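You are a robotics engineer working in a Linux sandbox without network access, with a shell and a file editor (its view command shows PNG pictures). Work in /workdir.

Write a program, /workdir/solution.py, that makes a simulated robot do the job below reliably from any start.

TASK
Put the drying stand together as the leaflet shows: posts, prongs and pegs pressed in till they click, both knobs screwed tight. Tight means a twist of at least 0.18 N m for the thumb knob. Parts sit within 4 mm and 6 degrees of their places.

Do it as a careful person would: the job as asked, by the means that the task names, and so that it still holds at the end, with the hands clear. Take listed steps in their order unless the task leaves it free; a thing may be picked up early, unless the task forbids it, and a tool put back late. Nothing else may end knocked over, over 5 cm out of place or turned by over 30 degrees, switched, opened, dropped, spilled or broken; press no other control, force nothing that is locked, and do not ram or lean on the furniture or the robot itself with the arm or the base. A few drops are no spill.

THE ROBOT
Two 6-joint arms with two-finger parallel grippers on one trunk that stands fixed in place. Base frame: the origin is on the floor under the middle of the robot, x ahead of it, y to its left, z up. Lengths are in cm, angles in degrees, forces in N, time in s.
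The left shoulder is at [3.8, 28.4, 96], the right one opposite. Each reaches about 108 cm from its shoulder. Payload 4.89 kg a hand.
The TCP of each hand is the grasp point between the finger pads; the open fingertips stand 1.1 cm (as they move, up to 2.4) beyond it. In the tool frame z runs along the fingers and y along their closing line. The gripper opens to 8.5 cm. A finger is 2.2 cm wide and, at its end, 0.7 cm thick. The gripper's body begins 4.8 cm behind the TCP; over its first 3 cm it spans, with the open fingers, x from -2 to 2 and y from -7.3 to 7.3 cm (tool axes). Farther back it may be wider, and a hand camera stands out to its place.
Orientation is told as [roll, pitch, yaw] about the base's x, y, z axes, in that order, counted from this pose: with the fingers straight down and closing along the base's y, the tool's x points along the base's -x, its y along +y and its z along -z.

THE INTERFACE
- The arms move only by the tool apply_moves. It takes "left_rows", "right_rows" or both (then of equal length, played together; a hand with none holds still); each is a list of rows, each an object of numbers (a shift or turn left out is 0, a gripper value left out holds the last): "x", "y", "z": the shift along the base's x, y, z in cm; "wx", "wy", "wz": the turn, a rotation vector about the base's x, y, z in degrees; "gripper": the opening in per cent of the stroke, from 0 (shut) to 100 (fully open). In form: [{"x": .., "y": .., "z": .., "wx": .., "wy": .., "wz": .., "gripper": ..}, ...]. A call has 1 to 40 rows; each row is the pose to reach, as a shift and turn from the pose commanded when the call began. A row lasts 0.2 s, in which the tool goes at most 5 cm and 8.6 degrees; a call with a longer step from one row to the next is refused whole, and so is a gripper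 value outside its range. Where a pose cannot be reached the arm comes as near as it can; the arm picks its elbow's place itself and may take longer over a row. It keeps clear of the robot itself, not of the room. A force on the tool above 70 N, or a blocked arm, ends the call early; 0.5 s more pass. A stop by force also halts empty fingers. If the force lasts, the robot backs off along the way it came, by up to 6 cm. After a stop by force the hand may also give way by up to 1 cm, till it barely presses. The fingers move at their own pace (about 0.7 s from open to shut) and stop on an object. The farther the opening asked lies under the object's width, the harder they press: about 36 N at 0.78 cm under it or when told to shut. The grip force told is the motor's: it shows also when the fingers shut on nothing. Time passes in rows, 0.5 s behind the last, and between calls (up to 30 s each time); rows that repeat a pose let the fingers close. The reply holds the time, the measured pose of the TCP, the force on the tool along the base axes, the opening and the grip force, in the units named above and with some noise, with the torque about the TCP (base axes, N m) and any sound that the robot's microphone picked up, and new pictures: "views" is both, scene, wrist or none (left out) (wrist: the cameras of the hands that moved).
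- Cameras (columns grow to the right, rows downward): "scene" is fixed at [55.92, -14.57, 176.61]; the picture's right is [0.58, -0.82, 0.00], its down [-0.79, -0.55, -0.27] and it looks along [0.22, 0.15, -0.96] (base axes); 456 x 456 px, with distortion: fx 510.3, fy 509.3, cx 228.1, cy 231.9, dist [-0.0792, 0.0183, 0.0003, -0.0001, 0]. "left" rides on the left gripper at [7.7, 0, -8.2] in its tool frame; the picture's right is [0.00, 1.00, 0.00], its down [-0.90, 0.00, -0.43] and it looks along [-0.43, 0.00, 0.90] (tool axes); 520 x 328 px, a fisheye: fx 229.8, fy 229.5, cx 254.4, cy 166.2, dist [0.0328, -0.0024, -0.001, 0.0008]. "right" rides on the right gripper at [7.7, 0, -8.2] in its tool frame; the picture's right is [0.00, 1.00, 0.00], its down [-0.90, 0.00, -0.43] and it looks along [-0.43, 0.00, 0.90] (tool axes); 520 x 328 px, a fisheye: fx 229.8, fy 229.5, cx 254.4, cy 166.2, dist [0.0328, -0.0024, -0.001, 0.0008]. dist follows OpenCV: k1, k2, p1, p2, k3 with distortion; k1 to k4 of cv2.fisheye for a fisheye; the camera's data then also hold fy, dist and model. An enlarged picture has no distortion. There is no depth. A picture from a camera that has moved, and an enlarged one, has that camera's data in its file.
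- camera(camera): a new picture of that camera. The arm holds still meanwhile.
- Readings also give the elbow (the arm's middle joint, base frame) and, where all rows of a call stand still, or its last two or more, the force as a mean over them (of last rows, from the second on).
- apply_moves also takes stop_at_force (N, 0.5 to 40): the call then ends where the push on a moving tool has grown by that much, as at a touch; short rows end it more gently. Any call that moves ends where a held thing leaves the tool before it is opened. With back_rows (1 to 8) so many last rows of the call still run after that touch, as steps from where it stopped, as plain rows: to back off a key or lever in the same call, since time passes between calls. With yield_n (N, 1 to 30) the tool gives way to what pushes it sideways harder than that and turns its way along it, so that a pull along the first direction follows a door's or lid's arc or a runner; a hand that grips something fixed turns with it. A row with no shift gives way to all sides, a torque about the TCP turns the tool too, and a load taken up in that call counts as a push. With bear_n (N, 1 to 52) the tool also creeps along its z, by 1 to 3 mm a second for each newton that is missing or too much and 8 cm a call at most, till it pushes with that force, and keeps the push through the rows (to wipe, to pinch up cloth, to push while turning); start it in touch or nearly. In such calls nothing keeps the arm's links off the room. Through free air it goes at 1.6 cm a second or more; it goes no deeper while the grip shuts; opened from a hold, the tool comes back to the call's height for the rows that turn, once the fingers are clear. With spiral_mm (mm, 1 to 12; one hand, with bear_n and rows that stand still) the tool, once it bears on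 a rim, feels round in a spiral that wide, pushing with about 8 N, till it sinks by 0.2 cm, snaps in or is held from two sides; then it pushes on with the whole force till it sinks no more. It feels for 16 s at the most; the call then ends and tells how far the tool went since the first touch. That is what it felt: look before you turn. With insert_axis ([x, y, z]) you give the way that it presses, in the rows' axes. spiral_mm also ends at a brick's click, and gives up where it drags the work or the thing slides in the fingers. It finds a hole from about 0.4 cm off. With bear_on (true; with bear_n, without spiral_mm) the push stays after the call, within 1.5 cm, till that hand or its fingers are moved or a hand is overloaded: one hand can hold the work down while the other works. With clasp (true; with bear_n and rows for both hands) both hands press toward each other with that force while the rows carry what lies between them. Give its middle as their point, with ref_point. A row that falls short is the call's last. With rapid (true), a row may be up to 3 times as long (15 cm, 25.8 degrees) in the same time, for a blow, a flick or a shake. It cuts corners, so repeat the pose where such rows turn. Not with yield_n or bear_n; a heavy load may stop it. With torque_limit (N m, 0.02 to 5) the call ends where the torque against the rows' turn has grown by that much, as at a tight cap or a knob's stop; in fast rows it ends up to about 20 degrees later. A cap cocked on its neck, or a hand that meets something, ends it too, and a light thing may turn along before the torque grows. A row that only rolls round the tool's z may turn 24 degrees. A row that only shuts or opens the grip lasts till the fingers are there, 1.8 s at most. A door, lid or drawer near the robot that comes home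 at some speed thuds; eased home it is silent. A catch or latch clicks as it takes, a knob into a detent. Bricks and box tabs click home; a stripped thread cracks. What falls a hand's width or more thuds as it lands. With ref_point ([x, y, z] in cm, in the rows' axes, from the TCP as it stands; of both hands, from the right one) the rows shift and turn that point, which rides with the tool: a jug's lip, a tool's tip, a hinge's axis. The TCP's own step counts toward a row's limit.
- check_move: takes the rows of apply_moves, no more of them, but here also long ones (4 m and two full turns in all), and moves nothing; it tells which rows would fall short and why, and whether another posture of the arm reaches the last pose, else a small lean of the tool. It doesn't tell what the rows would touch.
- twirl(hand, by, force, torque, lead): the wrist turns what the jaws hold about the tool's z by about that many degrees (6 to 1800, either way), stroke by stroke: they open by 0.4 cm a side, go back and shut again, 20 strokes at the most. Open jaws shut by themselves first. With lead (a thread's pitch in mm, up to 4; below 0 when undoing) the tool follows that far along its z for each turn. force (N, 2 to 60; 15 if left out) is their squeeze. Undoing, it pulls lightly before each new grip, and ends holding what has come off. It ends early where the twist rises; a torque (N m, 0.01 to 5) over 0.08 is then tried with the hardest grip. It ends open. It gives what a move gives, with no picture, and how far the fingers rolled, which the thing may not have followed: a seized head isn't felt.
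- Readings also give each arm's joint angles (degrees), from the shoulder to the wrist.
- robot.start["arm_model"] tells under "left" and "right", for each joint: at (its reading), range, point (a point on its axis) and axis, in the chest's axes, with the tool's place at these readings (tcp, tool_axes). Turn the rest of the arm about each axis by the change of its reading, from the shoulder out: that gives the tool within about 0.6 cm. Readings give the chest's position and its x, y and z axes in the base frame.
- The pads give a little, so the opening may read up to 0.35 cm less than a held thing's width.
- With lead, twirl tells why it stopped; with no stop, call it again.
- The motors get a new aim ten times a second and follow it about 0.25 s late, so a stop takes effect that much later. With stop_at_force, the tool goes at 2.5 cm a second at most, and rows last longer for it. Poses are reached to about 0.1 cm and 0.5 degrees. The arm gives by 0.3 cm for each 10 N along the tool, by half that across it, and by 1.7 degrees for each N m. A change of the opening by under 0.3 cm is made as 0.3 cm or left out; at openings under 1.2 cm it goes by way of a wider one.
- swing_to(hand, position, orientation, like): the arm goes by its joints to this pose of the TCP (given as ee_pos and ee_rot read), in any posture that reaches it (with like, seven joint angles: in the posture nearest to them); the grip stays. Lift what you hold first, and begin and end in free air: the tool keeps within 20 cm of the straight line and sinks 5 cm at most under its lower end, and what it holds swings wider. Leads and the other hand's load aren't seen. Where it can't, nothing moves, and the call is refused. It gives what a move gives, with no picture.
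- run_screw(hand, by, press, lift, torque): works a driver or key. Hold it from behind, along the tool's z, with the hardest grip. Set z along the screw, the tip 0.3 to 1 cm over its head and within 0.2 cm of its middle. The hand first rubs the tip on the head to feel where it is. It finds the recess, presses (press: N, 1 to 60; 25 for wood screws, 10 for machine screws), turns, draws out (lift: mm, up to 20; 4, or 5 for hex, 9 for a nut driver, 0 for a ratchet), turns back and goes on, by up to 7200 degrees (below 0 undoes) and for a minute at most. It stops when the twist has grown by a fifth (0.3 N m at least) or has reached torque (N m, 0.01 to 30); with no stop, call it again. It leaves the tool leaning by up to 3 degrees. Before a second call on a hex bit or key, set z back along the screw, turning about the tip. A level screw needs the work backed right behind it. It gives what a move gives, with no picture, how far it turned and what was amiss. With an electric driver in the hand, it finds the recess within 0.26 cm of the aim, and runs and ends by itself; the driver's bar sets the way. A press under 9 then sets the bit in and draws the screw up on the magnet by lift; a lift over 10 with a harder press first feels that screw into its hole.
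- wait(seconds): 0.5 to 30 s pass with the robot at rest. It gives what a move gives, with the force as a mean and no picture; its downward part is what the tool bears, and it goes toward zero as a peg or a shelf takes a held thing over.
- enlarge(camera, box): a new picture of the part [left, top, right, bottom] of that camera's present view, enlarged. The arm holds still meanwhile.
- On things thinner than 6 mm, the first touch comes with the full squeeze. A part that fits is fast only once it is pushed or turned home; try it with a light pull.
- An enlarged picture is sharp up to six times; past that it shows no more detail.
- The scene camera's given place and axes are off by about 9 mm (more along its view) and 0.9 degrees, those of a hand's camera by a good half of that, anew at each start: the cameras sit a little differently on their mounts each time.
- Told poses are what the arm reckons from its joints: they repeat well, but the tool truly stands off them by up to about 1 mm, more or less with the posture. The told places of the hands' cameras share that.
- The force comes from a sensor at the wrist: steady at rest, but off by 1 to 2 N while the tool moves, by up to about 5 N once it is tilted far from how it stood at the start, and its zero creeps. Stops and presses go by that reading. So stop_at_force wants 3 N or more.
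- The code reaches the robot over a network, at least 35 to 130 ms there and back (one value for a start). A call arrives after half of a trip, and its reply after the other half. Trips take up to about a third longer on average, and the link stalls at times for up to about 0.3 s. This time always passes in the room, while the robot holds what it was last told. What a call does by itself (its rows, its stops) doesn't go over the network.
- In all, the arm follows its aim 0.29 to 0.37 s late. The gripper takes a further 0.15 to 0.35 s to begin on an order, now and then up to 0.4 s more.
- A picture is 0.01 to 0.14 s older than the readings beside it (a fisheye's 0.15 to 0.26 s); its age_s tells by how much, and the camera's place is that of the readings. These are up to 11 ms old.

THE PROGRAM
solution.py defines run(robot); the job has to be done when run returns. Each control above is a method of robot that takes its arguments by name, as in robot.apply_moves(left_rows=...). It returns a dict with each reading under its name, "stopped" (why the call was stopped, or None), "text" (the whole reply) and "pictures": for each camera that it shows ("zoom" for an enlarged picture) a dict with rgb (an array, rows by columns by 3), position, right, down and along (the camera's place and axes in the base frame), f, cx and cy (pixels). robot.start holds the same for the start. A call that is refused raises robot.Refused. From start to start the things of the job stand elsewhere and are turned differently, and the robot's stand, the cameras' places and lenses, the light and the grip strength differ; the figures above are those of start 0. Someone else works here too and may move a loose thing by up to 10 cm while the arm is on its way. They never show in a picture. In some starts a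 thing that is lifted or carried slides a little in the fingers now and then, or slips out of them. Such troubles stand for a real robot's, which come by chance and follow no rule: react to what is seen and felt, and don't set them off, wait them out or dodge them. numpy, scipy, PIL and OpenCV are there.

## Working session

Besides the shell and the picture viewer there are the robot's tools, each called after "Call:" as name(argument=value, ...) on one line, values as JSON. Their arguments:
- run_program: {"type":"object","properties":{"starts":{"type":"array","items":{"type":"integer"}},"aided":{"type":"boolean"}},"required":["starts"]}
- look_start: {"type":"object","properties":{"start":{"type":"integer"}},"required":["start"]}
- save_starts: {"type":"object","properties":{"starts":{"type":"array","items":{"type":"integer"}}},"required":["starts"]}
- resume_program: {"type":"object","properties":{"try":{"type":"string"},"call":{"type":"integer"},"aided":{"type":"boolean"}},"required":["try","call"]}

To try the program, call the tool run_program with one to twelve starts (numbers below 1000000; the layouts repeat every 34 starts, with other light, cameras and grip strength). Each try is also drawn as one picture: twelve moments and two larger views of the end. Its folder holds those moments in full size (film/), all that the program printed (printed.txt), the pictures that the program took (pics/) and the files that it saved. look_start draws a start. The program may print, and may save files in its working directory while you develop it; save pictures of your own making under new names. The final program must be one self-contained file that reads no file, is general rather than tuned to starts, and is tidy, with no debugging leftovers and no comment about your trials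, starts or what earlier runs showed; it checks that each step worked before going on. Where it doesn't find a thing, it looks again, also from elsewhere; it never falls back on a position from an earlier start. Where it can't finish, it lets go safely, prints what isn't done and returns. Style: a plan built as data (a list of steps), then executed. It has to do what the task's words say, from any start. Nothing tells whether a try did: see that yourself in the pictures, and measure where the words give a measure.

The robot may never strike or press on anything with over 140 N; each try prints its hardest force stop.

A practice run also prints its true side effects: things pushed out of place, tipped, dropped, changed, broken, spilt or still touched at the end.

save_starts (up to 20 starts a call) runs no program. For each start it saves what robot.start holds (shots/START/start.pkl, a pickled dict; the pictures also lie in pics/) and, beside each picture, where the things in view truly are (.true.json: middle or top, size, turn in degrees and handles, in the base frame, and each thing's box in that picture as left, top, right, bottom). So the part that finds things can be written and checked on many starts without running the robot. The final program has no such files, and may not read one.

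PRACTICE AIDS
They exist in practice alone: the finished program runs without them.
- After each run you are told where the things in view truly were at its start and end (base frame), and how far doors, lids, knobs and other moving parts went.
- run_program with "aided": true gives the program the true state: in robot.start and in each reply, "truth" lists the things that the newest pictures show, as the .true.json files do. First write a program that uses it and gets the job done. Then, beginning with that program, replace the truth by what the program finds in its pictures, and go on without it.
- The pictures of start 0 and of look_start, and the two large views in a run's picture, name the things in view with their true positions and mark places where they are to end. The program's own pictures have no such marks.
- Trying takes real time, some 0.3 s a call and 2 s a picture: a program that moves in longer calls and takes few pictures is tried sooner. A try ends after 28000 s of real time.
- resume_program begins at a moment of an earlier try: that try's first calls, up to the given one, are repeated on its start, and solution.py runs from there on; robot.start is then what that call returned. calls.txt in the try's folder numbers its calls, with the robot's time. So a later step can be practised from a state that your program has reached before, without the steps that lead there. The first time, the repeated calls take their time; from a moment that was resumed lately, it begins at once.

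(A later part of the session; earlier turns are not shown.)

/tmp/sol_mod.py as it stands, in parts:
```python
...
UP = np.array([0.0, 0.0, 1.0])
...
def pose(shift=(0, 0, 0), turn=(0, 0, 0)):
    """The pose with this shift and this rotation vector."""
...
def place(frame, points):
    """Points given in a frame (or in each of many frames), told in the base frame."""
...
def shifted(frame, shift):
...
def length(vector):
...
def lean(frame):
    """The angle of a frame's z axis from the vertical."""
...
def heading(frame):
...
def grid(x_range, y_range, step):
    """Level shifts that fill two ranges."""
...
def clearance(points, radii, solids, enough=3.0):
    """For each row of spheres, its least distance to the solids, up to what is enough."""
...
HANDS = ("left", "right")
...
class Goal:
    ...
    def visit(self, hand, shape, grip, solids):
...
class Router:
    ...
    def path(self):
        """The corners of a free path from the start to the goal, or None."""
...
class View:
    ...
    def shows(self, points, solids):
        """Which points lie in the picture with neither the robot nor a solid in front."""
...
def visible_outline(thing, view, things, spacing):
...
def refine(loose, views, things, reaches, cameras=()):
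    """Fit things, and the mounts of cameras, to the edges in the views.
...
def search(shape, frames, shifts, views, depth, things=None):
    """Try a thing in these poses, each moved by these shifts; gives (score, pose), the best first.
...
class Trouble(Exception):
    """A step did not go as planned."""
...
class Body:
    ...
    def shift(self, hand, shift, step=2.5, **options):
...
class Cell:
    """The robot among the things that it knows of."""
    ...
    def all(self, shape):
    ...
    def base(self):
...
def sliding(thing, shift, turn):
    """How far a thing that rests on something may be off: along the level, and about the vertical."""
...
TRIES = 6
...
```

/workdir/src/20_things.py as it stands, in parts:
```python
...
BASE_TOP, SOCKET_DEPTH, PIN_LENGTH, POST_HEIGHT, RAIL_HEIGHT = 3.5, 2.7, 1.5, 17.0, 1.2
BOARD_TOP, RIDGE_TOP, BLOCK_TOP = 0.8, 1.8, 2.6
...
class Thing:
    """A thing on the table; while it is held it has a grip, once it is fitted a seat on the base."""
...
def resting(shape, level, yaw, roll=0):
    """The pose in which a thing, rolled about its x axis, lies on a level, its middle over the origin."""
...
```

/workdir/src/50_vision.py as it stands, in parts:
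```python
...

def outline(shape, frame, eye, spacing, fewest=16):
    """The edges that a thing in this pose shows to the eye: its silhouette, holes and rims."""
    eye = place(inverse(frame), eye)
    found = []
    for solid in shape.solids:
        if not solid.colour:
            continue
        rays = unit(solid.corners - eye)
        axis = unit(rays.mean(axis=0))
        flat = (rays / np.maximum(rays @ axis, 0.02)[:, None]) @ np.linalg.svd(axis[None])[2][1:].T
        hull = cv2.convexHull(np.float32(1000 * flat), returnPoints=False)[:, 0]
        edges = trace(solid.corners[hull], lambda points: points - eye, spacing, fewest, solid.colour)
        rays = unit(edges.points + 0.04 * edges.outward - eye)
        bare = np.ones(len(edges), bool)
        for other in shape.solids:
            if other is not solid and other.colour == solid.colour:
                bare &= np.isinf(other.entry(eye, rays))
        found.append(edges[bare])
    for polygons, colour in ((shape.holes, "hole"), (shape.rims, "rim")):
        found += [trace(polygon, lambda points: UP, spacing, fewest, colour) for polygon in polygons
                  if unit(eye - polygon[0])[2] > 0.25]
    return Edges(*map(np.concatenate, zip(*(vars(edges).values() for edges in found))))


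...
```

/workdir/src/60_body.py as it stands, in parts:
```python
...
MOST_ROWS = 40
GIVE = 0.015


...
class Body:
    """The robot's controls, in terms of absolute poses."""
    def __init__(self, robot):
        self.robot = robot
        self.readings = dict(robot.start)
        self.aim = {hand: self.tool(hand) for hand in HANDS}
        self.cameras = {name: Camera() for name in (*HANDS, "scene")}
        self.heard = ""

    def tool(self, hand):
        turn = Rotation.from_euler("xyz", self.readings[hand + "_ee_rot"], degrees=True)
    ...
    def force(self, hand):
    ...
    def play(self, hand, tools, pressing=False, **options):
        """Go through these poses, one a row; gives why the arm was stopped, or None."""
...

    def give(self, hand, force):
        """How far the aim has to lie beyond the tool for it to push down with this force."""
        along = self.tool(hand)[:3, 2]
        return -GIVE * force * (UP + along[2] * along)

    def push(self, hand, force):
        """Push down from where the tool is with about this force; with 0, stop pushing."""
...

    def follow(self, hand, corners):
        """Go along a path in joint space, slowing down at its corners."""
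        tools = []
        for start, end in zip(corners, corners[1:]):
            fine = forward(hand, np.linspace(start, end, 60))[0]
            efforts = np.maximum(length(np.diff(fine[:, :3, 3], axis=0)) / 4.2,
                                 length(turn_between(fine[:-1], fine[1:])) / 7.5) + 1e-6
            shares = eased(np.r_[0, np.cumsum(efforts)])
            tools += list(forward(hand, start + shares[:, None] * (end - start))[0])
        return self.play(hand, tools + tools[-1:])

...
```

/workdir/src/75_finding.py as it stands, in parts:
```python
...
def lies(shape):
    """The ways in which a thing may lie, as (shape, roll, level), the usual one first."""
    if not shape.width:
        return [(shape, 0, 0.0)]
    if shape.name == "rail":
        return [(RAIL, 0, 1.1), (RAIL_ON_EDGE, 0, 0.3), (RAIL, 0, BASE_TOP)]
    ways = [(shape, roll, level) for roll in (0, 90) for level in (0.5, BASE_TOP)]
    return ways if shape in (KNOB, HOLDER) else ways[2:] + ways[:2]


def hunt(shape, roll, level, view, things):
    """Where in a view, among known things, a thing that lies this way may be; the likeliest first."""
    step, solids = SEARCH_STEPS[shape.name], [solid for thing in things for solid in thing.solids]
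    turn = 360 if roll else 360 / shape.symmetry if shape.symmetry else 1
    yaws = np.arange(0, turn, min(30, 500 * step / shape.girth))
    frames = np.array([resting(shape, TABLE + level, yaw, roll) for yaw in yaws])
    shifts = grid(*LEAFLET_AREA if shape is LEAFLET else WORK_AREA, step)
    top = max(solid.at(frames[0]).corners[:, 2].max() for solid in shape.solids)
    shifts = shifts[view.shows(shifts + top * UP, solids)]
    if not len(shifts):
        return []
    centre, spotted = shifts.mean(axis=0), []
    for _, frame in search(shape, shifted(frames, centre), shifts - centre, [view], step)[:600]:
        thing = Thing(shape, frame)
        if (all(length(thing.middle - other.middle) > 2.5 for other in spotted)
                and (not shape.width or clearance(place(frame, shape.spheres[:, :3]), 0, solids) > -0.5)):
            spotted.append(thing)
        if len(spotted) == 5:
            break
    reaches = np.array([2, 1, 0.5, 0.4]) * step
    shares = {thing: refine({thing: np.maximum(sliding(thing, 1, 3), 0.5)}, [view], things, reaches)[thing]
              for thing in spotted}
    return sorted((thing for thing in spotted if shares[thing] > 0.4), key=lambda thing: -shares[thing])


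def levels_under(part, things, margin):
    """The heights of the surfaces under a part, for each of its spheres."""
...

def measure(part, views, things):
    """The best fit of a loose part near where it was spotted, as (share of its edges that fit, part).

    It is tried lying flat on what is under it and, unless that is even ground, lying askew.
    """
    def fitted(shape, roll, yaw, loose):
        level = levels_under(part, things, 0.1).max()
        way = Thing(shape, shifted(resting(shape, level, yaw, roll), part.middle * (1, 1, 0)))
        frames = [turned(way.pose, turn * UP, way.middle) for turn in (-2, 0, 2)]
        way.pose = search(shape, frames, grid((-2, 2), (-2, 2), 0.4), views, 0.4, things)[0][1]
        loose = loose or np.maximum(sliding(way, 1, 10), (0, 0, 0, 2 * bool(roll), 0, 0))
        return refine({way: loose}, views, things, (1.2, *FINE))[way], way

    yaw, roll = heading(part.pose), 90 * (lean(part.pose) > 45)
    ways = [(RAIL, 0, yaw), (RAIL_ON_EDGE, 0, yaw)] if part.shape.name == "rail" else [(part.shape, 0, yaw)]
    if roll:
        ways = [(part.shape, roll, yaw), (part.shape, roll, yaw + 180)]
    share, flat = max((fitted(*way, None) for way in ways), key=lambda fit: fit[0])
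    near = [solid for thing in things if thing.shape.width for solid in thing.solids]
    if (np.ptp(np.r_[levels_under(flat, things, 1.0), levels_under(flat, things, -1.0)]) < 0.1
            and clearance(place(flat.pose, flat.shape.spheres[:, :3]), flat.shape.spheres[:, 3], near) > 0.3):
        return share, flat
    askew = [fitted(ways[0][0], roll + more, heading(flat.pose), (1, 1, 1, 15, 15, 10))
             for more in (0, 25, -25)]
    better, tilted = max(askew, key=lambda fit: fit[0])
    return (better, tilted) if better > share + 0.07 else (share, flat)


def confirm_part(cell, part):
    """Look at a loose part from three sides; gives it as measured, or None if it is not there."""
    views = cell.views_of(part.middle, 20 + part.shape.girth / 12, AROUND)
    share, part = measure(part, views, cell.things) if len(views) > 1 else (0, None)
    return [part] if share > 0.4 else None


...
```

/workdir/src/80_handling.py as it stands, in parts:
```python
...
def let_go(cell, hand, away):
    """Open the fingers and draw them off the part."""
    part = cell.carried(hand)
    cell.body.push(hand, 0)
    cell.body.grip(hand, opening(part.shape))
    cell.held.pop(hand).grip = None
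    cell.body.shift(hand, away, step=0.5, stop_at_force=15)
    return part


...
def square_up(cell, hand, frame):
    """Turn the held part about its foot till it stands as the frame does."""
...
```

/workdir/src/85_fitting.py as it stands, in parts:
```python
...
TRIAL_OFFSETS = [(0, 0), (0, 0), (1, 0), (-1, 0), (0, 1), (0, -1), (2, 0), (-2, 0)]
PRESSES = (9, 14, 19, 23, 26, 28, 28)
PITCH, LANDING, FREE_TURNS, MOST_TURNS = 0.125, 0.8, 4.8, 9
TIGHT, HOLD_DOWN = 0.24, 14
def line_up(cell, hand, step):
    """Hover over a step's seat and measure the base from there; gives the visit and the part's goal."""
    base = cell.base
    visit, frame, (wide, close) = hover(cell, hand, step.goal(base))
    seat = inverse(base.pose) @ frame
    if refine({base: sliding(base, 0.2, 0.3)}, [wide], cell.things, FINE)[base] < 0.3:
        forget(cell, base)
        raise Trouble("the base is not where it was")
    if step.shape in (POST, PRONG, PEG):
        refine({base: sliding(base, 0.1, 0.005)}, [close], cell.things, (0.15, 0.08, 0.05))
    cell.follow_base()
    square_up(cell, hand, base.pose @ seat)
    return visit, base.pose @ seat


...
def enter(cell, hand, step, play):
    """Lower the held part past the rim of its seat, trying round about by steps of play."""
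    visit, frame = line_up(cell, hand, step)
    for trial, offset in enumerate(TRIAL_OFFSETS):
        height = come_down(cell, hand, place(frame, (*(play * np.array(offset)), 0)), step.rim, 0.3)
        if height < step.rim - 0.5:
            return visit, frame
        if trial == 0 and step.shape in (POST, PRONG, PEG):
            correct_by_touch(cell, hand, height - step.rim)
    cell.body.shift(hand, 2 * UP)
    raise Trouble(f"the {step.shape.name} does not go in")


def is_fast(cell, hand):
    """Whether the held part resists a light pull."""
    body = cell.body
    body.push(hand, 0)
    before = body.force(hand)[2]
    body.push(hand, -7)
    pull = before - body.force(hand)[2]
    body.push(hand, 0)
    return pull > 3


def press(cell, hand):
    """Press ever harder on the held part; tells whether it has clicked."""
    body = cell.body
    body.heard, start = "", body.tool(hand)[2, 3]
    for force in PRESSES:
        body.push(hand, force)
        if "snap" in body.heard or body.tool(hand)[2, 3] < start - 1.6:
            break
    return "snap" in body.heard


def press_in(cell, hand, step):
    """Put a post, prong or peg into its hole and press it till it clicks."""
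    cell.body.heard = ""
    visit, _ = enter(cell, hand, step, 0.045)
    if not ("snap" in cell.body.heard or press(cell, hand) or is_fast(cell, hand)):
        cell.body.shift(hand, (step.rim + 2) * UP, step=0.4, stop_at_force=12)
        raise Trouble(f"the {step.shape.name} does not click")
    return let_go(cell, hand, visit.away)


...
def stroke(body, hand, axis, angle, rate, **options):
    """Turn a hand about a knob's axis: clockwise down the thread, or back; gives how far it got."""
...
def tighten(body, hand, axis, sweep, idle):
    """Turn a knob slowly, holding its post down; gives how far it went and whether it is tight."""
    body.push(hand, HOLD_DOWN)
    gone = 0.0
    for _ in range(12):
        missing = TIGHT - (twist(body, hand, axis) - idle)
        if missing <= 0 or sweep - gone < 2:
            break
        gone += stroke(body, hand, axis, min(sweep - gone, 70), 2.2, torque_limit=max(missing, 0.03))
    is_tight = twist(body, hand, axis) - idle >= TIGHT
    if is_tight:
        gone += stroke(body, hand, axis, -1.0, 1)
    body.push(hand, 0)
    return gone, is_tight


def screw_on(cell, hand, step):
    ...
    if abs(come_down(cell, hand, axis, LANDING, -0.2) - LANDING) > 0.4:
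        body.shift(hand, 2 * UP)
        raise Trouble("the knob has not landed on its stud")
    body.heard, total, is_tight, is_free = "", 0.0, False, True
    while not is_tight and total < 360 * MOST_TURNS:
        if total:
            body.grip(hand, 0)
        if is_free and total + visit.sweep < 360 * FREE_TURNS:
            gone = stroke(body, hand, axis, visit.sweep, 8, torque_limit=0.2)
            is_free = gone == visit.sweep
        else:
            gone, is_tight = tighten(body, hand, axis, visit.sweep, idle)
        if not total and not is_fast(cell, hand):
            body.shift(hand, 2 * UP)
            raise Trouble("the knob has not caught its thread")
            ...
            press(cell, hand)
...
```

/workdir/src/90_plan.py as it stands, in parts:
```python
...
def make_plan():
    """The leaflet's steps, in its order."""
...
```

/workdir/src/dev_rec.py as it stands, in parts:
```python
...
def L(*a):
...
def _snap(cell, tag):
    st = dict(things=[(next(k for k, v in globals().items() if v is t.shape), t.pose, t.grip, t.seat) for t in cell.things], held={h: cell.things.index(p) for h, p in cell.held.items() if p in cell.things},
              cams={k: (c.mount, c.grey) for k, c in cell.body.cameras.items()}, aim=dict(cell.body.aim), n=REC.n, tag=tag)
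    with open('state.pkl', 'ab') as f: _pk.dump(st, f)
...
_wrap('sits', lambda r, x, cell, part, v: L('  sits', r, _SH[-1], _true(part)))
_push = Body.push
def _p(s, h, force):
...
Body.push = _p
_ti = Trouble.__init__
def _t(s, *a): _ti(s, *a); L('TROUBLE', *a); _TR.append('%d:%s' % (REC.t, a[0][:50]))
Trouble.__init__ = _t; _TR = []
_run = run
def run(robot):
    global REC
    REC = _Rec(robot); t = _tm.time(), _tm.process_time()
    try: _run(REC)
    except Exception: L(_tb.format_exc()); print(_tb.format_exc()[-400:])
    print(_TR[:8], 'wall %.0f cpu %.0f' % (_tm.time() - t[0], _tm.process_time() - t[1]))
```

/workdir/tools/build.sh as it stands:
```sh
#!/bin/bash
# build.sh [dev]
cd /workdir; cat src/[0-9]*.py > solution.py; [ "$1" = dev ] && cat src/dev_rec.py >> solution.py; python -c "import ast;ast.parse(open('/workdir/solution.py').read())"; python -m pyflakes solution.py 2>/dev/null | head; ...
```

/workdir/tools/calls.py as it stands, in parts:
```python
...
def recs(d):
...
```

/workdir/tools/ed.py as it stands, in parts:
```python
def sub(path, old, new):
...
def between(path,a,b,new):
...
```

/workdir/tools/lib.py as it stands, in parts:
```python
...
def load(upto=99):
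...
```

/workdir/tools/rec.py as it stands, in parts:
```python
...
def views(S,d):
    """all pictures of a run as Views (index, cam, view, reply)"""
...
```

```bash
cd /workdir; python tools/calls.py 017_start0 196 201;python tools/calls.py 017_start0 258 268; python - <<'EOF'
import sys; sys.path.insert(0,'tools')
from calls import recs
R=recs('017_start0')
for i,(n,k,r) in enumerate(R):
    if i>250 and r.get('truth') and r['pictures']:
        print(i,[(o['name'][-5:],o['centre'],o['foot_top_z'][0]) for o in r['truth'] if o['name'][-4:] in('post','rail','knob')])
print(R[255][2]['truth'][:3])
EOF
```

```text
196 camera {'camera': 'left'}
197 t382.8 l 4 {'x': -0.02, 'y': -0.12, 'z': -1.8, 'wz': -0.16} {} P [76.25, -11.71, 82.15] R [0.2, 0.1, -89.9] F [-0.1, 0.4, -0.3]  T [-0.05, -0.01, -0.01] g 3.48  
198 t386.1 l 13 {'z': -4.2} {'stop_at_force': 7} P [76.3, -11.77, 77.94] R [0.2, 0.1, -89.9] F [-0.5, 0.0, 0.3]  T [-0.03, -0.07, 0.0] g 3.48  
199 t387.8 l 2 {} {} P [76.3, -11.76, 77.96] R [0.2, 0.1, -89.9] F [-0.5, -0.5, 0.2] [-0.81, 0.05, 0.45] T [0.01, -0.02, -0.02] g 2.2  
200 t390.3 l 10 {'z': 2.8} {'stop_at_force': 15} P [76.29, -11.74, 80.72] R [0.3, 0.1, -89.9] F [-0.5, -0.1, 0.1]  T [-0.01, -0.06, -0.01] g 0.0  stopped in row 10 (left hand): the held thing left the tool;
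201 t391.8 l 4 {'x': -0.02} {} P [76.29, -11.74, 80.69] R [0.2, 0.1, -89.9] F [-0.7, -0.1, 0.0] [-0.48, 0.08, -0.17] T [-0.01, -0.1, -0.02] g 0.0  
258 t517.9 l 6 {'x': -0.11, 'y': 0.14, 'z': -1.34} {'stop_at_force': 8.0} P [85.88, 9.38, 97.49] R [0.1, 0.3, 149.5] F [0.1, -0.5, 0.5]  T [0.06, 0.02, 0.0] g 2.96  
259 t519.4 l 4 {'x': -0.02, 'y': 0.02, 'z': -0.5} {'stop_at_force': 8.0} P [85.85, 9.38, 96.97] R [0.1, 0.2, 149.5] F [0.2, -0.5, 0.1]  T [0.07, 0.05, 0.01] g 2.96  
260 t521.6 l 11 {'z': -0.98} {'stop_at_force': 4.0} P [85.84, 9.36, 96.59] R [0.1, 0.3, 149.5] F [0.1, 0.2, 0.7]  T [-0.03, 0.04, 0.0] g 2.96  stopped in row 8 (left hand): the force on the tool changed 
261 t529.7 l 37 {'x': -0.05, 'y': -0.18, 'z': -0.09, 'wz': -270.0} {'torque_limit': 0.2} P [85.79, 9.19, 96.46] R [0.1, 0.2, -120.5] F [0.0, -0.3, 0.5]  T [0.0, 0.07, 0.02] g 2.96  
262 t531.2 l 4 {'x': -0.02, 'y': -0.04, 'z': -0.04} {} P [85.79, 9.19, 96.46] R [0.1, 0.2, -120.5] F [0.0, -0.5, 0.1] [-0.01, -0.45, 0.19] T [0.02, 0.09, 0.02] g 2.96  
263 t532.8 l 4 {'z': 0.21} {} P [85.75, 9.18, 96.64] R [0.1, 0.2, -120.5] F [-0.6, -0.6, -1.2] [-0.65, -0.48, -1.2] T [0.08, -0.04, 0.0] g 2.96  
264 t534.3 l 4 {'x': -0.04, 'y': -0.01, 'z': -0.03} {} P [85.75, 9.18, 96.64] R [0.1, 0.2, -120.5] F [-1.0, -0.5, -1.1] [-0.72, -0.53, -1.17] T [0.06, -0.08, 0.0] g 2.96  
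265 t535.8 l 4 {'z': 2.0} {} P [85.77, 9.2, 98.65] R [0.1, 0.2, -120.5] F [-0.5, 0.1, -1.3]  T [-0.01, -0.05, -0.01] g 2.96  
266 t537.3 l 4 {'x': 0.02, 'y': 0.02, 'z': 0.01} {} P [85.77, 9.2, 98.65] R [0.1, 0.2, -120.5] F [-0.4, 0.0, -1.2] [-0.39, 0.08, -1.33] T [0.01, -0.02, -0.02] g 2.96  
267 t545.9 l 39 {'x': 0.11, 'y': 0.18, 'z': 0.24, 'wx': 0.25, 'wy': -0.8, 'wz': 269.97} {} P [85.85, 9.32, 98.9] R [0.3, 0.0, 149.4] F [0.3, 0.1, 0.4]  T [-0.03, 0.06, 0.01] g 2.96  
268 camera {'camera': 'left'}
254 [(' rail', [86.0, 21.4, 92.5], 91.9), (' post', [85.8, 9.4, 84.4], 74.9), (' knob', [70.5, -14.7, 77.9], 76.8), (' post', [86.1, 33.4, 84.4], 74.9), (' knob', [80.2, -14.7, 75.8], 74.8)]
256 [(' rail', [86.0, 21.4, 92.5], 91.9), (' post', [85.8, 9.4, 84.4], 74.9), (' knob', [86.2, 9.1, 97.2], 96.2), (' post', [86.1, 33.4, 84.4], 74.9), (' knob', [80.2, -14.7, 75.8], 74.8)]
257 [(' rail', [86.0, 21.4, 92.5], 91.9), (' post', [85.8, 9.4, 84.4], 74.9), (' knob', [86.2, 9.1, 97.2], 96.2), (' post', [86.1, 33.4, 84.4], 74.9), (' knob', [80.2, -14.7, 75.8], 74.8)]
268 [(' rail', [86.0, 21.3, 92.5], 91.9), (' post', [85.8, 9.4, 84.4], 74.9), (' knob', [86.1, 9.2, 97.2], 96.2), (' post', [86.1, 33.4, 84.4], 74.9), (' knob', [80.2, -14.7, 75.8], 74.8)]
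269 [(' rail', [86.0, 21.3, 92.5], 91.9), (' post', [85.8, 9.4, 84.4], 74.9), (' knob', [86.1, 9.2, 97.2], 96.2), (' post', [86.1, 33.4, 84.4], 74.9), (' knob', [80.2, -14.7, 75.8], 74.8)]
280 [(' rail', [85.9, 21.3, 92.5], 91.9), (' post', [85.8, 9.3, 84.4], 74.9), (' knob', [86.2, 9.2, 97.2], 96.1), (' post', [86.1, 33.4, 84.4], 74.9), (' knob', [80.2, -14.7, 75.8], 74.8)]
281 [(' rail', [85.9, 21.3, 92.5], 91.9), (' post', [85.8, 9.3, 84.4], 74.9), (' knob', [86.2, 9.2, 97.2], 96.1), (' post', [86.1, 33.4, 84.4], 74.9), (' knob', [80.2, -14.7, 75.8], 74.8)]
292 [(' rail', [85.9, 21.3, 92.5], 91.9), (' post', [85.8, 9.3, 84.4], 74.9), (' knob', [86.1, 9.2, 97.2], 96.2), (' post', [86.1, 33.4, 84.4], 74.9), (' knob', [80.2, -14.7, 75.8], 74.8)]
293 [(' rail', [86.0, 21.3, 92.5], 91.9), (' post', [85.8, 9.3, 84.4], 74.9), (' knob', [86.1, 9.2, 97.2], 96.2), (' post', [86.1, 33.4, 84.4], 74.9), (' knob', [80.2, -14.7, 75.8], 74.8)]
304 [(' rail', [85.9, 21.1, 93.8], 91.8), (' post', [85.9, 9.2, 86.8], 77.2), (' knob', [86.0, 9.0, 97.2], 96.2), (' post', [86.0, 33.2, 84.4], 74.9), (' knob', [80.2, -14.7, 75.8], 74.8)]
305 [(' rail', [85.9, 21.1, 93.8], 91.8), (' post', [85.9, 9.2, 86.8], 77.2), (' knob', [86.0, 9.0, 97.2], 96.2), (' post', [86.0, 33.2, 84.4], 74.9), (' knob', [80.2, -14.7, 75.8], 74.8)]
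[{'name': 'drying stand base', 'centre': [81.4, 21.4, 76.1], 'size': [34.0, 14.0, 4.3], 'yaw': -91.0, 'tilt': 0, 'foot_top_z': [74.0, 78.3]}, {'name': 'cloth rail', 'centre': [86.0, 21.4, 92.5], 'size': [28.0, 2.2, 1.2], 'yaw': -90.0, 'tilt': 0, 'foot_top_z': [91.9, 93.1]}, {'name': 'chopstick holder', 'centre': [82.3, -2.0, 79.2], 'size': [5.4, 5.4, 8.8], 'yaw': 2.0, 'tilt': 0, 'foot_top_z': [74.8, 83.6]}]
```

```bash
cd /workdir; cat tools/lib.py; cat > tools/st.py <<'EOF'
from rec import *
import pickle
def states(d):
    out=[]
    with open(d+'/state.pkl','rb') as f:
        while True:
            try: out.append(pickle.load(f))
            except EOFError: return out
def things_of(S,st): return [S.Thing(getattr(S,n),p,g,s) for n,p,g,s in st['things']]
def setup(S,d,n):
    """body, views and things as at the last snapshot up to call n"""
    d='/workdir/runs/'+d
    st=[s for s in states(d) if s['n']<=n][-1]
    b,V=views(S,d)
    for k,(m,g) in st['cams'].items(): b.cameras[k].mount=m.copy()
    return b,V,things_of(S,st),st
def F(S,x): return '%s(%.2f,%.2f,%.2f y%.1f t%.1f)' % (x.shape.name, *x.pose[:3, 3], S.heading(x.pose), S.lean(x.pose))
EOF
cat > /tmp/a.py <<'EOF'
from st import *
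S=load('99')
for d in ('017_start0','017_start8','017_start2'):
    b,V,T,st=setup(S,d,62)
    v=[v for v in V if v.cam=='scene'][-1 if d=='x' else 0]
    T=[t for t in T if t.shape is not S.KNOB]
    shape=S.KNOB; step=.35
    fr=np.array([S.resting(shape,74.5,0,0)]); sh=S.grid(*S.WORK_AREA,step); solids=[s for t in T for s in t.solids]
    sh=sh[v.shows(sh+76.5*S.UP,solids)]; c=sh.mean(0)
    res=S.search(shape,S.shifted(fr,c),sh-c,[v],step)
    seen=[]
    for sc,f in res:
        if all(S.length(f[:3,3]-o)>2.5 for o in seen):
            seen.append(f[:3,3]); t=S.Thing(shape,f); q=S.refine({t:np.maximum(S.sliding(t,1,3),.5)},[v],T,np.array([2,1,.5,.4])*step)[t]; print(d,round(sc,2),f[:3,3].round(1),round(q,2),len(S.visible_outline(t,v,T,1.0)))
EOF
PYTHONPATH=tools python /tmp/a.py
```

```text
import glob,sys,os
sys.path.insert(0,'/workdir/tools')
def source(upto=99):
    return ''.join(open(f).read() for f in sorted(glob.glob('/workdir/src/[0-9]*.py')) if int(os.path.basename(f)[:2])<=upto)
def load(upto=99):
    import types
    src=source(upto); open('/tmp/sol_mod.py','w').write(src)
    m=types.ModuleType('sol'); sys.modules['sol']=m; exec(compile(src,'/tmp/sol_mod.py','exec'),m.__dict__); return mTraceback (most recent call last):
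  File "/tmp/a.py", line 1, in <module>
    from st import *
  File "/workdir/tools/st.py", line 1, in <module>
    from rec import *
  File "/workdir/tools/rec.py", line 2, in <module>
    import pickle,cv2,numpy as np
ModuleNotFoundError: No module named 'cv2'
```

```bash
cd /workdir; cat tools/ed.py; cat > /tmp/e.py <<'EOF'
import sys; sys.path.insert(0,'/workdir/tools')
from ed import *
B='60_body.py'
sub(B,"GIVE = 0.015\n","GIVE_DOWN, GIVE_ALONG = 0.04, 0.015\n")
sub(B,"""        self.heard = ""

""","""        self.idle = {hand: np.zeros(3) for hand in HANDS}
        self.heard = ""

""")
between(B,"    def give(self","    def follow(",'''    def tare(self, hand):
        """Note what the force sensor reads while the tool touches nothing."""
        self.play(hand, [self.aim[hand]] * 3)
        self.idle[hand] = self.force(hand)

    def bearing(self, hand):
        """How hard the tool pushes down."""
        return (self.force(hand) - self.idle[hand])[2]

    def bear_more(self, hand, force):
        """Move the aim so far that a tool that rests on something pushes down this much harder."""
        along = self.tool(hand)[:3, 2]
        goal = shifted(self.aim[hand], -force * (GIVE_DOWN * UP + GIVE_ALONG * along[2] * along))
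        return self.play(hand, [goal] * 3, pressing=True)

    def bear(self, hand, force):
        """Push down with about this force."""
        for _ in range(5):
            missing = force - self.bearing(hand)
            if abs(missing) < 1 + 0.05 * force:
                return
            self.bear_more(hand, np.clip(missing, -20, 8))

    def relax(self, hand):
        """Stop pushing and pulling."""
        goal = self.aim[hand].copy()
        goal[:3, 3] = self.tool(hand)[:3, 3]
        return self.play(hand, [goal] * 3, pressing=True)

''')
import re
for f in ('80_handling.py','85_fitting.py','90_plan.py'):
    p='/workdir/src/'+f; s=open(p).read(); s=s.replace("body.push(hand, 0)","body.relax(hand)").replace("body.push(hand, HOLD_DOWN)","body.bear(hand, HOLD_DOWN)"); open(p,'w').write(s)
Ft='85_fitting.py'
between(Ft,"def is_fast(","def press_in(",'''def is_fast(cell, hand):
    """Whether the held part resists a light pull."""
    body = cell.body
    body.relax(hand)
    start = body.tool(hand)[2, 3]
    body.bear_more(hand, -9)
    pull, rise = -body.bearing(hand), body.tool(hand)[2, 3] - start
    body.bear_more(hand, 9)
    return pull > 4 and rise < 0.2


def press(cell, hand):
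    """Press ever harder on the held part; tells whether it has clicked."""
    body = cell.body
    body.heard, start = "", body.tool(hand)[2, 3]
    for _ in range(14):
        body.bear_more(hand, 7 if body.bearing(hand) < 6 else 3.5)
        if "snap" in body.heard or body.bearing(hand) > PRESS or body.tool(hand)[2, 3] < start - 1.2:
            break
    return "snap" in body.heard


''')
sub(Ft,"PRESSES = (9, 14, 19, 23, 26, 28, 28)","PRESS = 30")
sub(Ft,"""    square_up(cell, hand, base.pose @ seat)
""","""    square_up(cell, hand, base.pose @ seat)
    cell.body.tare(hand)
""")
Fi='75_finding.py'
sub(Fi,"for level in (0.5, BASE_TOP)]","for level in (BOARD_TOP, BASE_TOP)]")
sub(Fi,"""        if (all(length(thing.middle - other.middle) > 2.5 for other in spotted)
                and (not shape.width or clearance(place(frame, shape.spheres[:, :3]), 0, solids) > -0.5)):
""","""        if (all(length(thing.middle - other.middle) > 2.5 for other in spotted)
                and (not shape.width or could_lie(thing, things))):
""")
sub(Fi,'''def measure(part''','''def could_lie(part, things):
    """Whether a part neither floats nor reaches into one of these things."""
    points = place(part.pose, part.shape.spheres[:, :3])
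    lowest = (points[:, 2] - part.shape.spheres[:, 3]).min()
    return (lowest < levels_under(part, things, 1.0).max() + 1.2
            and clearance(points, 0, [solid for thing in things for solid in thing.solids]) > -0.5)


def measure(part''')
sub(Fi,"return [part] if share > 0.4 else None","return [part] if share > 0.4 and could_lie(part, cell.things) else None")
sub('50_vision.py',"def outline(shape, frame, eye, spacing, fewest=16)","def outline(shape, frame, eye, spacing, fewest=20)")
D='dev_rec.py'
between(D,"_push = Body.push","_ti = Trouble",'''_push = Body.bear_more
def _p(s, h, force):
    r = _push(s, h, force)
    L('   more', force, 'z', s.tool(h)[2, 3], 'F', s.force(h) - s.idle[h])
    return r
Body.bear_more = _p
''')
sub(D,"""    try: _run(REC)
""","""    try: _resume(REC) if robot.start.get('time', 0) > 1 else _run(REC)
""")
sub(D,"_run = run\n",'''_run = run
def _restore(robot):
    import glob
    for p in sorted(glob.glob('/workdir/runs/*/state.pkl'))[::-1]:
        with open(p, 'rb') as f:
            while True:
                try: st = _pk.load(f)
                except Exception: break
                if abs(st.get('t', -9) - robot.start['time']) < 3 and st['tag'] != 'load' and all(length(np.array(robot.start[h + '_ee_pos']) - st['tools'][h][:3, 3]) < .3 for h in HANDS):
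                    cell = Cell(robot); cell.things = [Thing(globals()[n], *r) for n, *r in st['things']]
                    cell.held = {h: cell.things[i] for h, i in st['held'].items()}; cell.body.aim = st['aim']
                    for k, (m, g) in st['cams'].items(): cell.body.cameras[k].mount, cell.body.cameras[k].grey = m, g
                    L('resumed', p, st['n'], st['tag']); return cell, st['tag']
def _resume(robot):
    cell, tag = _restore(robot); plan = make_plan()
    plan = plan[[s.name for s in plan].index(tag):]
    if 'experiment' in globals(): return experiment(cell, plan)
    globals()['Cell'] = lambda r: cell; globals()['make_plan'] = lambda: plan
    _run(robot)
''')
sub(D,"n=REC.n, tag=tag)","n=REC.n, tag=tag, t=REC.t, tools={h: cell.body.tool(h) for h in HANDS})")
EOF
python /tmp/e.py; tools/build.sh dev; head -5 runs/017_start0/calls.txt; tail -2 runs/017_start0/calls.txt
```

```text
def sub(path, old, new):
    path='/workdir/src/'+path; s=open(path).read(); assert s.count(old)==1,(path,s.count(old),old); open(path,'w').write(s.replace(old,new))
def between(path,a,b,new):
    path='/workdir/src/'+path; s=open(path).read(); i=s.index(a); j=s.index(b,i) if b else len(s); open(path,'w').write(s[:i]+new+s[j:])
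1978 solution.py
1 1.9 s apply_moves
2 3.6 s apply_moves
3 6.8 s apply_moves
4 9.1 s apply_moves
5 9.2 s camera
314 649.7 s apply_moves
315 652.6 s apply_moves
```

```bash
cd /workdir; cat tools/sheet.py | head -20; cat > /tmp/a.py <<'EOF'
import sys; sys.path.insert(0,'/workdir/tools')
from st import *
S=load()
b,V,T,st=setup(S,'017_start0',266)
ims=[]
for v in V:
    if v.index in (254,256,257,268,269): 
        ims.append(cv2.resize(v.rgb,None,fx=600/v.rgb.shape[0],fy=600/v.rgb.shape[0],interpolation=cv2.INTER_CUBIC)); print(v.index,v.rgb.shape)
cv2.imwrite('/workdir/pics/a.png',np.hstack([ims[1],ims[2]])[...,::-1])
EOF
python /tmp/a.py
```

```text
import sys,pickle,cv2,numpy as np
def sheet(ims,cols,out,scale=1.0,labels=None):
    H=max(i.shape[0] for i in ims);W=max(i.shape[1] for i in ims)
    rows=(len(ims)+cols-1)//cols
    S=np.zeros((rows*H,cols*W,3),np.uint8)
    for k,i in enumerate(ims):
        r,c=divmod(k,cols);S[r*H:r*H+i.shape[0],c*W:c*W+i.shape[1]]=i
        if labels: cv2.putText(S,str(labels[k]),(c*W+3,r*H+14),0,0.5,(255,0,255),1)
    if scale!=1: S=cv2.resize(S,None,fx=scale,fy=scale,interpolation=cv2.INTER_AREA if scale<1 else cv2.INTER_CUBIC)
    cv2.imwrite(out,S[...,::-1])
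if __name__=='__main__':
    L=pickle.load(open(sys.argv[1]+'/log.pkl','rb'))
    cols=int(sys.argv[2]); sc=float(sys.argv[3]); tags=sys.argv[4:]
    L=[l for l in L if not tags or l['tag'] in tags]
    sheet([l['pic']['rgb'] for l in L],cols,'/workdir/pics/sheet.png',sc,[l['tag'] for l in L])
254 (328, 520, 3)
256 (328, 520, 3)
257 (520, 520, 3)
268 (328, 520, 3)
269 (520, 520, 3)
```

View /workdir/pics/a.png

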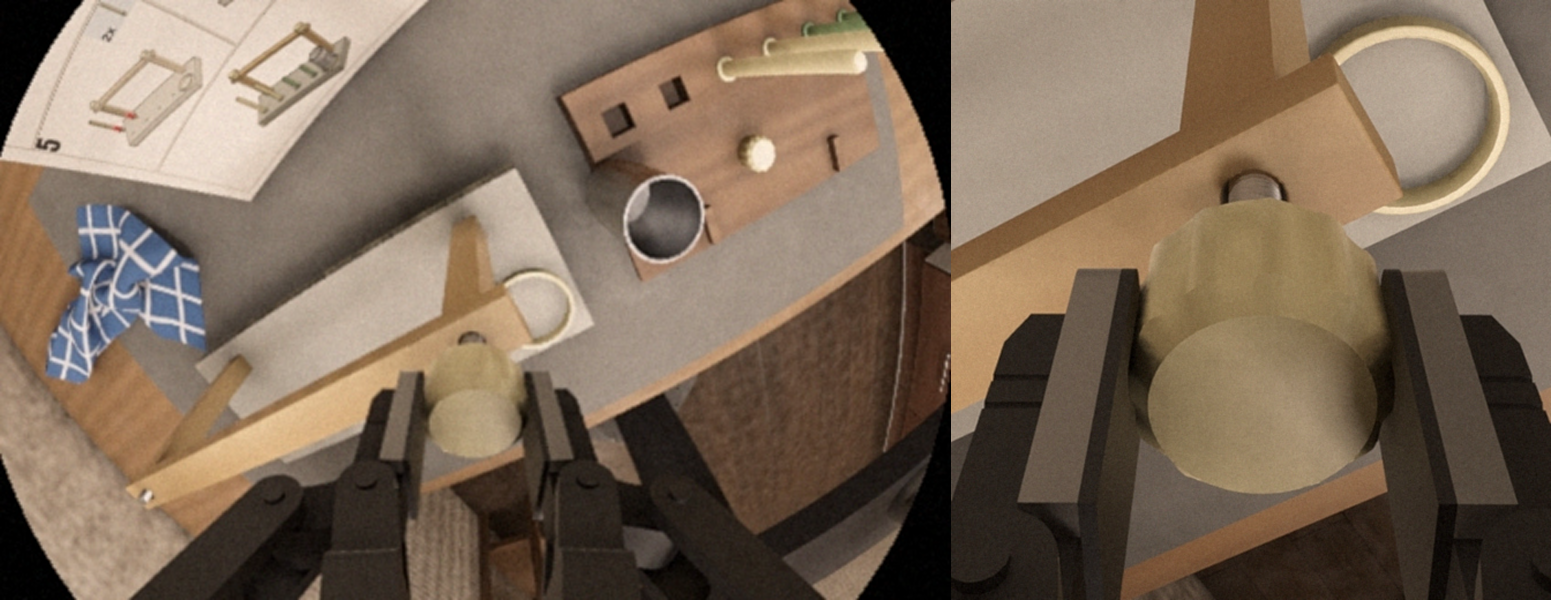

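```bash
cd /workdir; cat > /tmp/e.py <<'EOF'
import sys; sys.path.insert(0,'/workdir/tools')
from ed import *
Ft='85_fitting.py'
sub(Ft,"""            gone = stroke(body, hand, axis, visit.sweep, 8, torque_limit=0.2)
""","""            if not total:
                body.bear(hand, 5)
            gone = stroke(body, hand, axis, visit.sweep, 8, torque_limit=0.2)
""")
sub(Ft,"""            body.shift(hand, 2 * UP)
            raise Trouble("the knob has not caught""","""            body.shift(hand, 2 * UP, step=0.2, stop_at_force=5)
            raise Trouble("the knob has not caught""")
sub('dev_rec.py',"_run = run\n","_run = run; TRIES = 3\n")
EOF
python /tmp/e.py; tools/build.sh dev
```

```text
1980 solution.py
```

Call:
run_program(starts=[0,2,8,13], aided=true)

```text
start 0: the program ran to its end; ended at 1490 s after 551 calls; force stops 0; side effects: none; picture: runs/018_start0/film.png
truly, at the start (base frame, cm): drying stand base middle [81.4, 21.4, 76.1], turned -91.0 degrees; cloth rail middle [76.2, -16.5, 76.4], turned -90.0 degrees; chopstick holder middle [82.3, -2.0, 79.2], turned 1.0 degrees; wooden post middle [87.7, -4.0, 84.3], turned -90.0 degrees; thumb knob middle [70.6, -14.7, 75.0], turned -93.0 degrees; wooden post middle [87.7, -9.0, 84.3], turned -90.0 degrees; thumb knob middle [80.2, -14.7, 75.8], turned 178.0 degrees; bottle prong middle [87.7, -14.0, 82.6], turned 180.0 degrees; bottle prong middle [87.7, -19.0, 82.6], turned -180.0 degrees; glass peg middle [87.7, -24.0, 79.8], turned -180.0 degrees; glass peg middle [87.7, -29.0, 79.8], turned -180.0 degrees
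truly, at the end (base frame, cm): drying stand base middle [81.5, 21.4, 76.1], turned -91.0 degrees; cloth rail middle [86.2, 21.2, 92.4], turned -91.0 degrees; chopstick holder middle [82.3, -2.0, 79.2], turned 1.0 degrees; wooden post middle [86.3, 33.3, 84.3], turned -90.0 degrees; thumb knob middle [86.0, 9.3, 94.0], turned -41.0 degrees; wooden post middle [86.0, 9.3, 84.3], turned 179.0 degrees; thumb knob middle [80.2, -14.7, 75.8], turned 178.0 degrees; bottle prong middle [87.7, -14.0, 82.6], turned 180.0 degrees; bottle prong middle [87.7, -19.0, 82.6], turned 180.0 degrees; glass peg middle [87.7, -24.0, 79.8], turned 180.0 degrees; glass peg middle [87.7, -29.0, 79.8], turned 180.0 degrees
Not done: knob 1, knob 2, prong 1, prong 2, peg 1, peg 2, holder (the knob is nowhere to be seen).
['809:the knob does not get tight', '1159:the knob is nowhere to be seen', '1481:the knob is nowhere to be seen'] wall 2868 cpu 210

start 2: the program ran to its end; ended at 869 s after 324 calls; force stops 0; side effects: none; picture: runs/018_start2/film.png
truly, at the start (base frame, cm): drying stand base middle [80.6, 18.7, 76.1], turned 7.0 degrees; cloth rail middle [76.2, -16.5, 76.4], turned -90.0 degrees; chopstick holder middle [81.3, -6.5, 79.2], turned 180.0 degrees; wooden post middle [87.7, -4.0, 84.3], turned -90.0 degrees; thumb knob middle [69.7, -17.3, 75.0], turned 67.0 degrees; wooden post middle [87.7, -9.0, 84.3], turned -90.0 degrees; thumb knob middle [82.9, -17.0, 75.8], turned 115.0 degrees; bottle prong middle [87.7, -14.0, 82.6], turned 180.0 degrees; bottle prong middle [87.7, -19.0, 82.6], turned 180.0 degrees; glass peg middle [87.7, -24.0, 79.8], turned 180.0 degrees; glass peg middle [87.7, -29.0, 79.8], turned 180.0 degrees
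truly, at the end (base frame, cm): drying stand base middle [80.6, 18.5, 76.1], turned 7.0 degrees; cloth rail middle [80.1, 23.1, 92.4], turned 6.0 degrees; chopstick holder middle [81.3, -6.5, 79.2], turned 180.0 degrees; wooden post middle [92.0, 24.4, 84.3], turned 6.0 degrees; thumb knob middle [92.0, 24.4, 94.0], turned 41.0 degrees; wooden post middle [68.1, 21.7, 84.3], turned -84.0 degrees; thumb knob middle [82.9, -17.0, 75.8], turned 115.0 degrees; bottle prong middle [87.7, -14.0, 82.6], turned 180.0 degrees; bottle prong middle [87.7, -19.0, 82.6], turned 180.0 degrees; glass peg middle [87.7, -24.0, 79.8], turned 180.0 degrees; glass peg middle [87.7, -29.0, 79.8], turned 180.0 degrees; tea towel middle [99.5, 48.3, 75.7], its own corners [[103.4, 61.1, 74.1], [100.6, 51.8, 74.1], [88.6, 39.1, 74.1], [109.9, 42.7, 74.1]], 30% lying open; drying stand leaflet middle [112.3, 1.3, 87.3], turned -86.0 degrees
Not done: knob 1, knob 2, prong 1, prong 2, peg 1, peg 2, holder (no free path).
The hands could not be cleared away: no free path.
['868:the knob does not get tight', '868:no free path', '868:no free path', '868:no free path'] wall 1798 cpu 33

start 8: the program ran to its end; ended at 336 s after 167 calls; force stops 0; side effects: none; picture: runs/018_start8/film.png
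truly, at the start (base frame, cm): drying stand base middle [83.2, 25.5, 76.1], turned -91.0 degrees; cloth rail middle [75.3, -23.3, 76.1], turned -93.0 degrees; chopstick holder middle [82.4, -2.5, 79.2], turned 79.0 degrees; wooden post middle [87.7, 1.0, 84.3], turned -90.0 degrees; thumb knob middle [83.3, -13.5, 75.8], turned -65.0 degrees; wooden post middle [87.7, -4.0, 84.3], turned -90.0 degrees; thumb knob middle [81.7, -23.5, 75.8], turned 180.0 degrees; bottle prong middle [87.7, -9.0, 82.6], turned 180.0 degrees; bottle prong middle [87.7, -14.0, 82.6], turned 180.0 degrees; glass peg middle [87.7, -19.0, 79.8], turned 180.0 degrees; glass peg middle [87.7, -24.0, 79.8], turned 180.0 degrees; parts board middle [82.5, -11.5, 75.3], turned -90.0 degrees
truly, at the end (base frame, cm): drying stand base middle [81.6, 32.5, 76.1], turned -91.0 degrees; cloth rail middle [86.2, 32.4, 92.4], turned -91.0 degrees; chopstick holder middle [82.4, -2.5, 79.2], turned 79.0 degrees; wooden post middle [85.9, 20.4, 84.3], turned -1.0 degrees; thumb knob middle [83.3, -13.5, 75.8], turned -65.0 degrees; wooden post middle [86.5, 44.4, 84.3], turned -91.0 degrees; thumb knob middle [85.9, 20.4, 94.8], turned -82.0 degrees; bottle prong middle [87.7, -9.0, 82.6], turned 180.0 degrees; bottle prong middle [87.7, -14.0, 82.6], turned 180.0 degrees; glass peg middle [87.7, -19.0, 79.8], turned 180.0 degrees; glass peg middle [87.7, -24.0, 79.8], turned 180.0 degrees
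Not done: knob 1, knob 2, prong 1, prong 2, peg 1, peg 2, holder (stopped in row 6 (left hand): the held thing left the tool; the commanded pose is now the measured one).
['316:the knob has not caught its thread', '326:the base is not where it was', '330:stopped in row 6 (left hand): the held thing left '] wall 745 cpu 34

start 13: the program ran to its end; ended at 1102 s after 402 calls; force stops 0; side effects: none; picture: runs/018_start13/film.png
truly, at the start (base frame, cm): drying stand base middle [76.1, 28.9, 76.1], turned -94.0 degrees; cloth rail middle [71.9, -13.9, 75.1], turned -86.0 degrees; chopstick holder middle [81.3, -1.5, 79.2], turned 180.0 degrees; wooden post middle [87.7, 1.0, 84.3], turned -90.0 degrees; thumb knob middle [82.5, -7.3, 75.8], turned -77.0 degrees; wooden post middle [87.7, -4.0, 84.3], turned -90.0 degrees; thumb knob middle [80.8, -21.8, 75.8], turned -153.0 degrees; bottle prong middle [87.7, -9.0, 82.6], turned 180.0 degrees; bottle prong middle [87.7, -14.0, 82.6], turned 180.0 degrees; glass peg middle [87.7, -19.0, 79.8], turned 180.0 degrees; glass peg middle [87.7, -24.0, 79.8], turned 180.0 degrees; parts board middle [82.5, -11.5, 75.3], turned -90.0 degrees; yellow t-shirt middle [98.5, -40.8, 77.2], its own corners (two of the hem, then the upper outer ends) [[97.9, -32.9, 74.1], [98.8, -40.2, 74.1], [88.6, -45.7, 74.1], [106.1, -35.4, 74.1]], the middle of its top edge [96.1, -49.2, 74.5], 20% lying open
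truly, at the end (base frame, cm): drying stand base middle [76.2, 28.9, 76.1], turned -93.0 degrees; cloth rail middle [80.9, 28.6, 92.4], turned -93.0 degrees; chopstick holder middle [81.3, -1.5, 79.2], turned 180.0 degrees; wooden post middle [80.1, 16.7, 84.3], turned -3.0 degrees; thumb knob middle [82.5, -7.3, 75.8], turned -77.0 degrees; wooden post middle [81.5, 40.6, 84.3], turned -93.0 degrees; thumb knob middle [80.1, 16.7, 94.0], turned -149.0 degrees; bottle prong middle [87.7, -9.0, 82.6], turned 180.0 degrees; bottle prong middle [87.7, -14.0, 82.6], turned 180.0 degrees; glass peg middle [87.7, -19.0, 79.8], turned 180.0 degrees; glass peg middle [87.7, -24.0, 79.8], turned 180.0 degrees
Not done: knob 1, knob 2, prong 1, prong 2, peg 1, peg 2, holder (the knob is nowhere to be seen).
['366:the knob has not caught its thread', '881:the knob does not get tight', '1096:the knob is nowhere to be seen'] wall 2216 cpu 114
```

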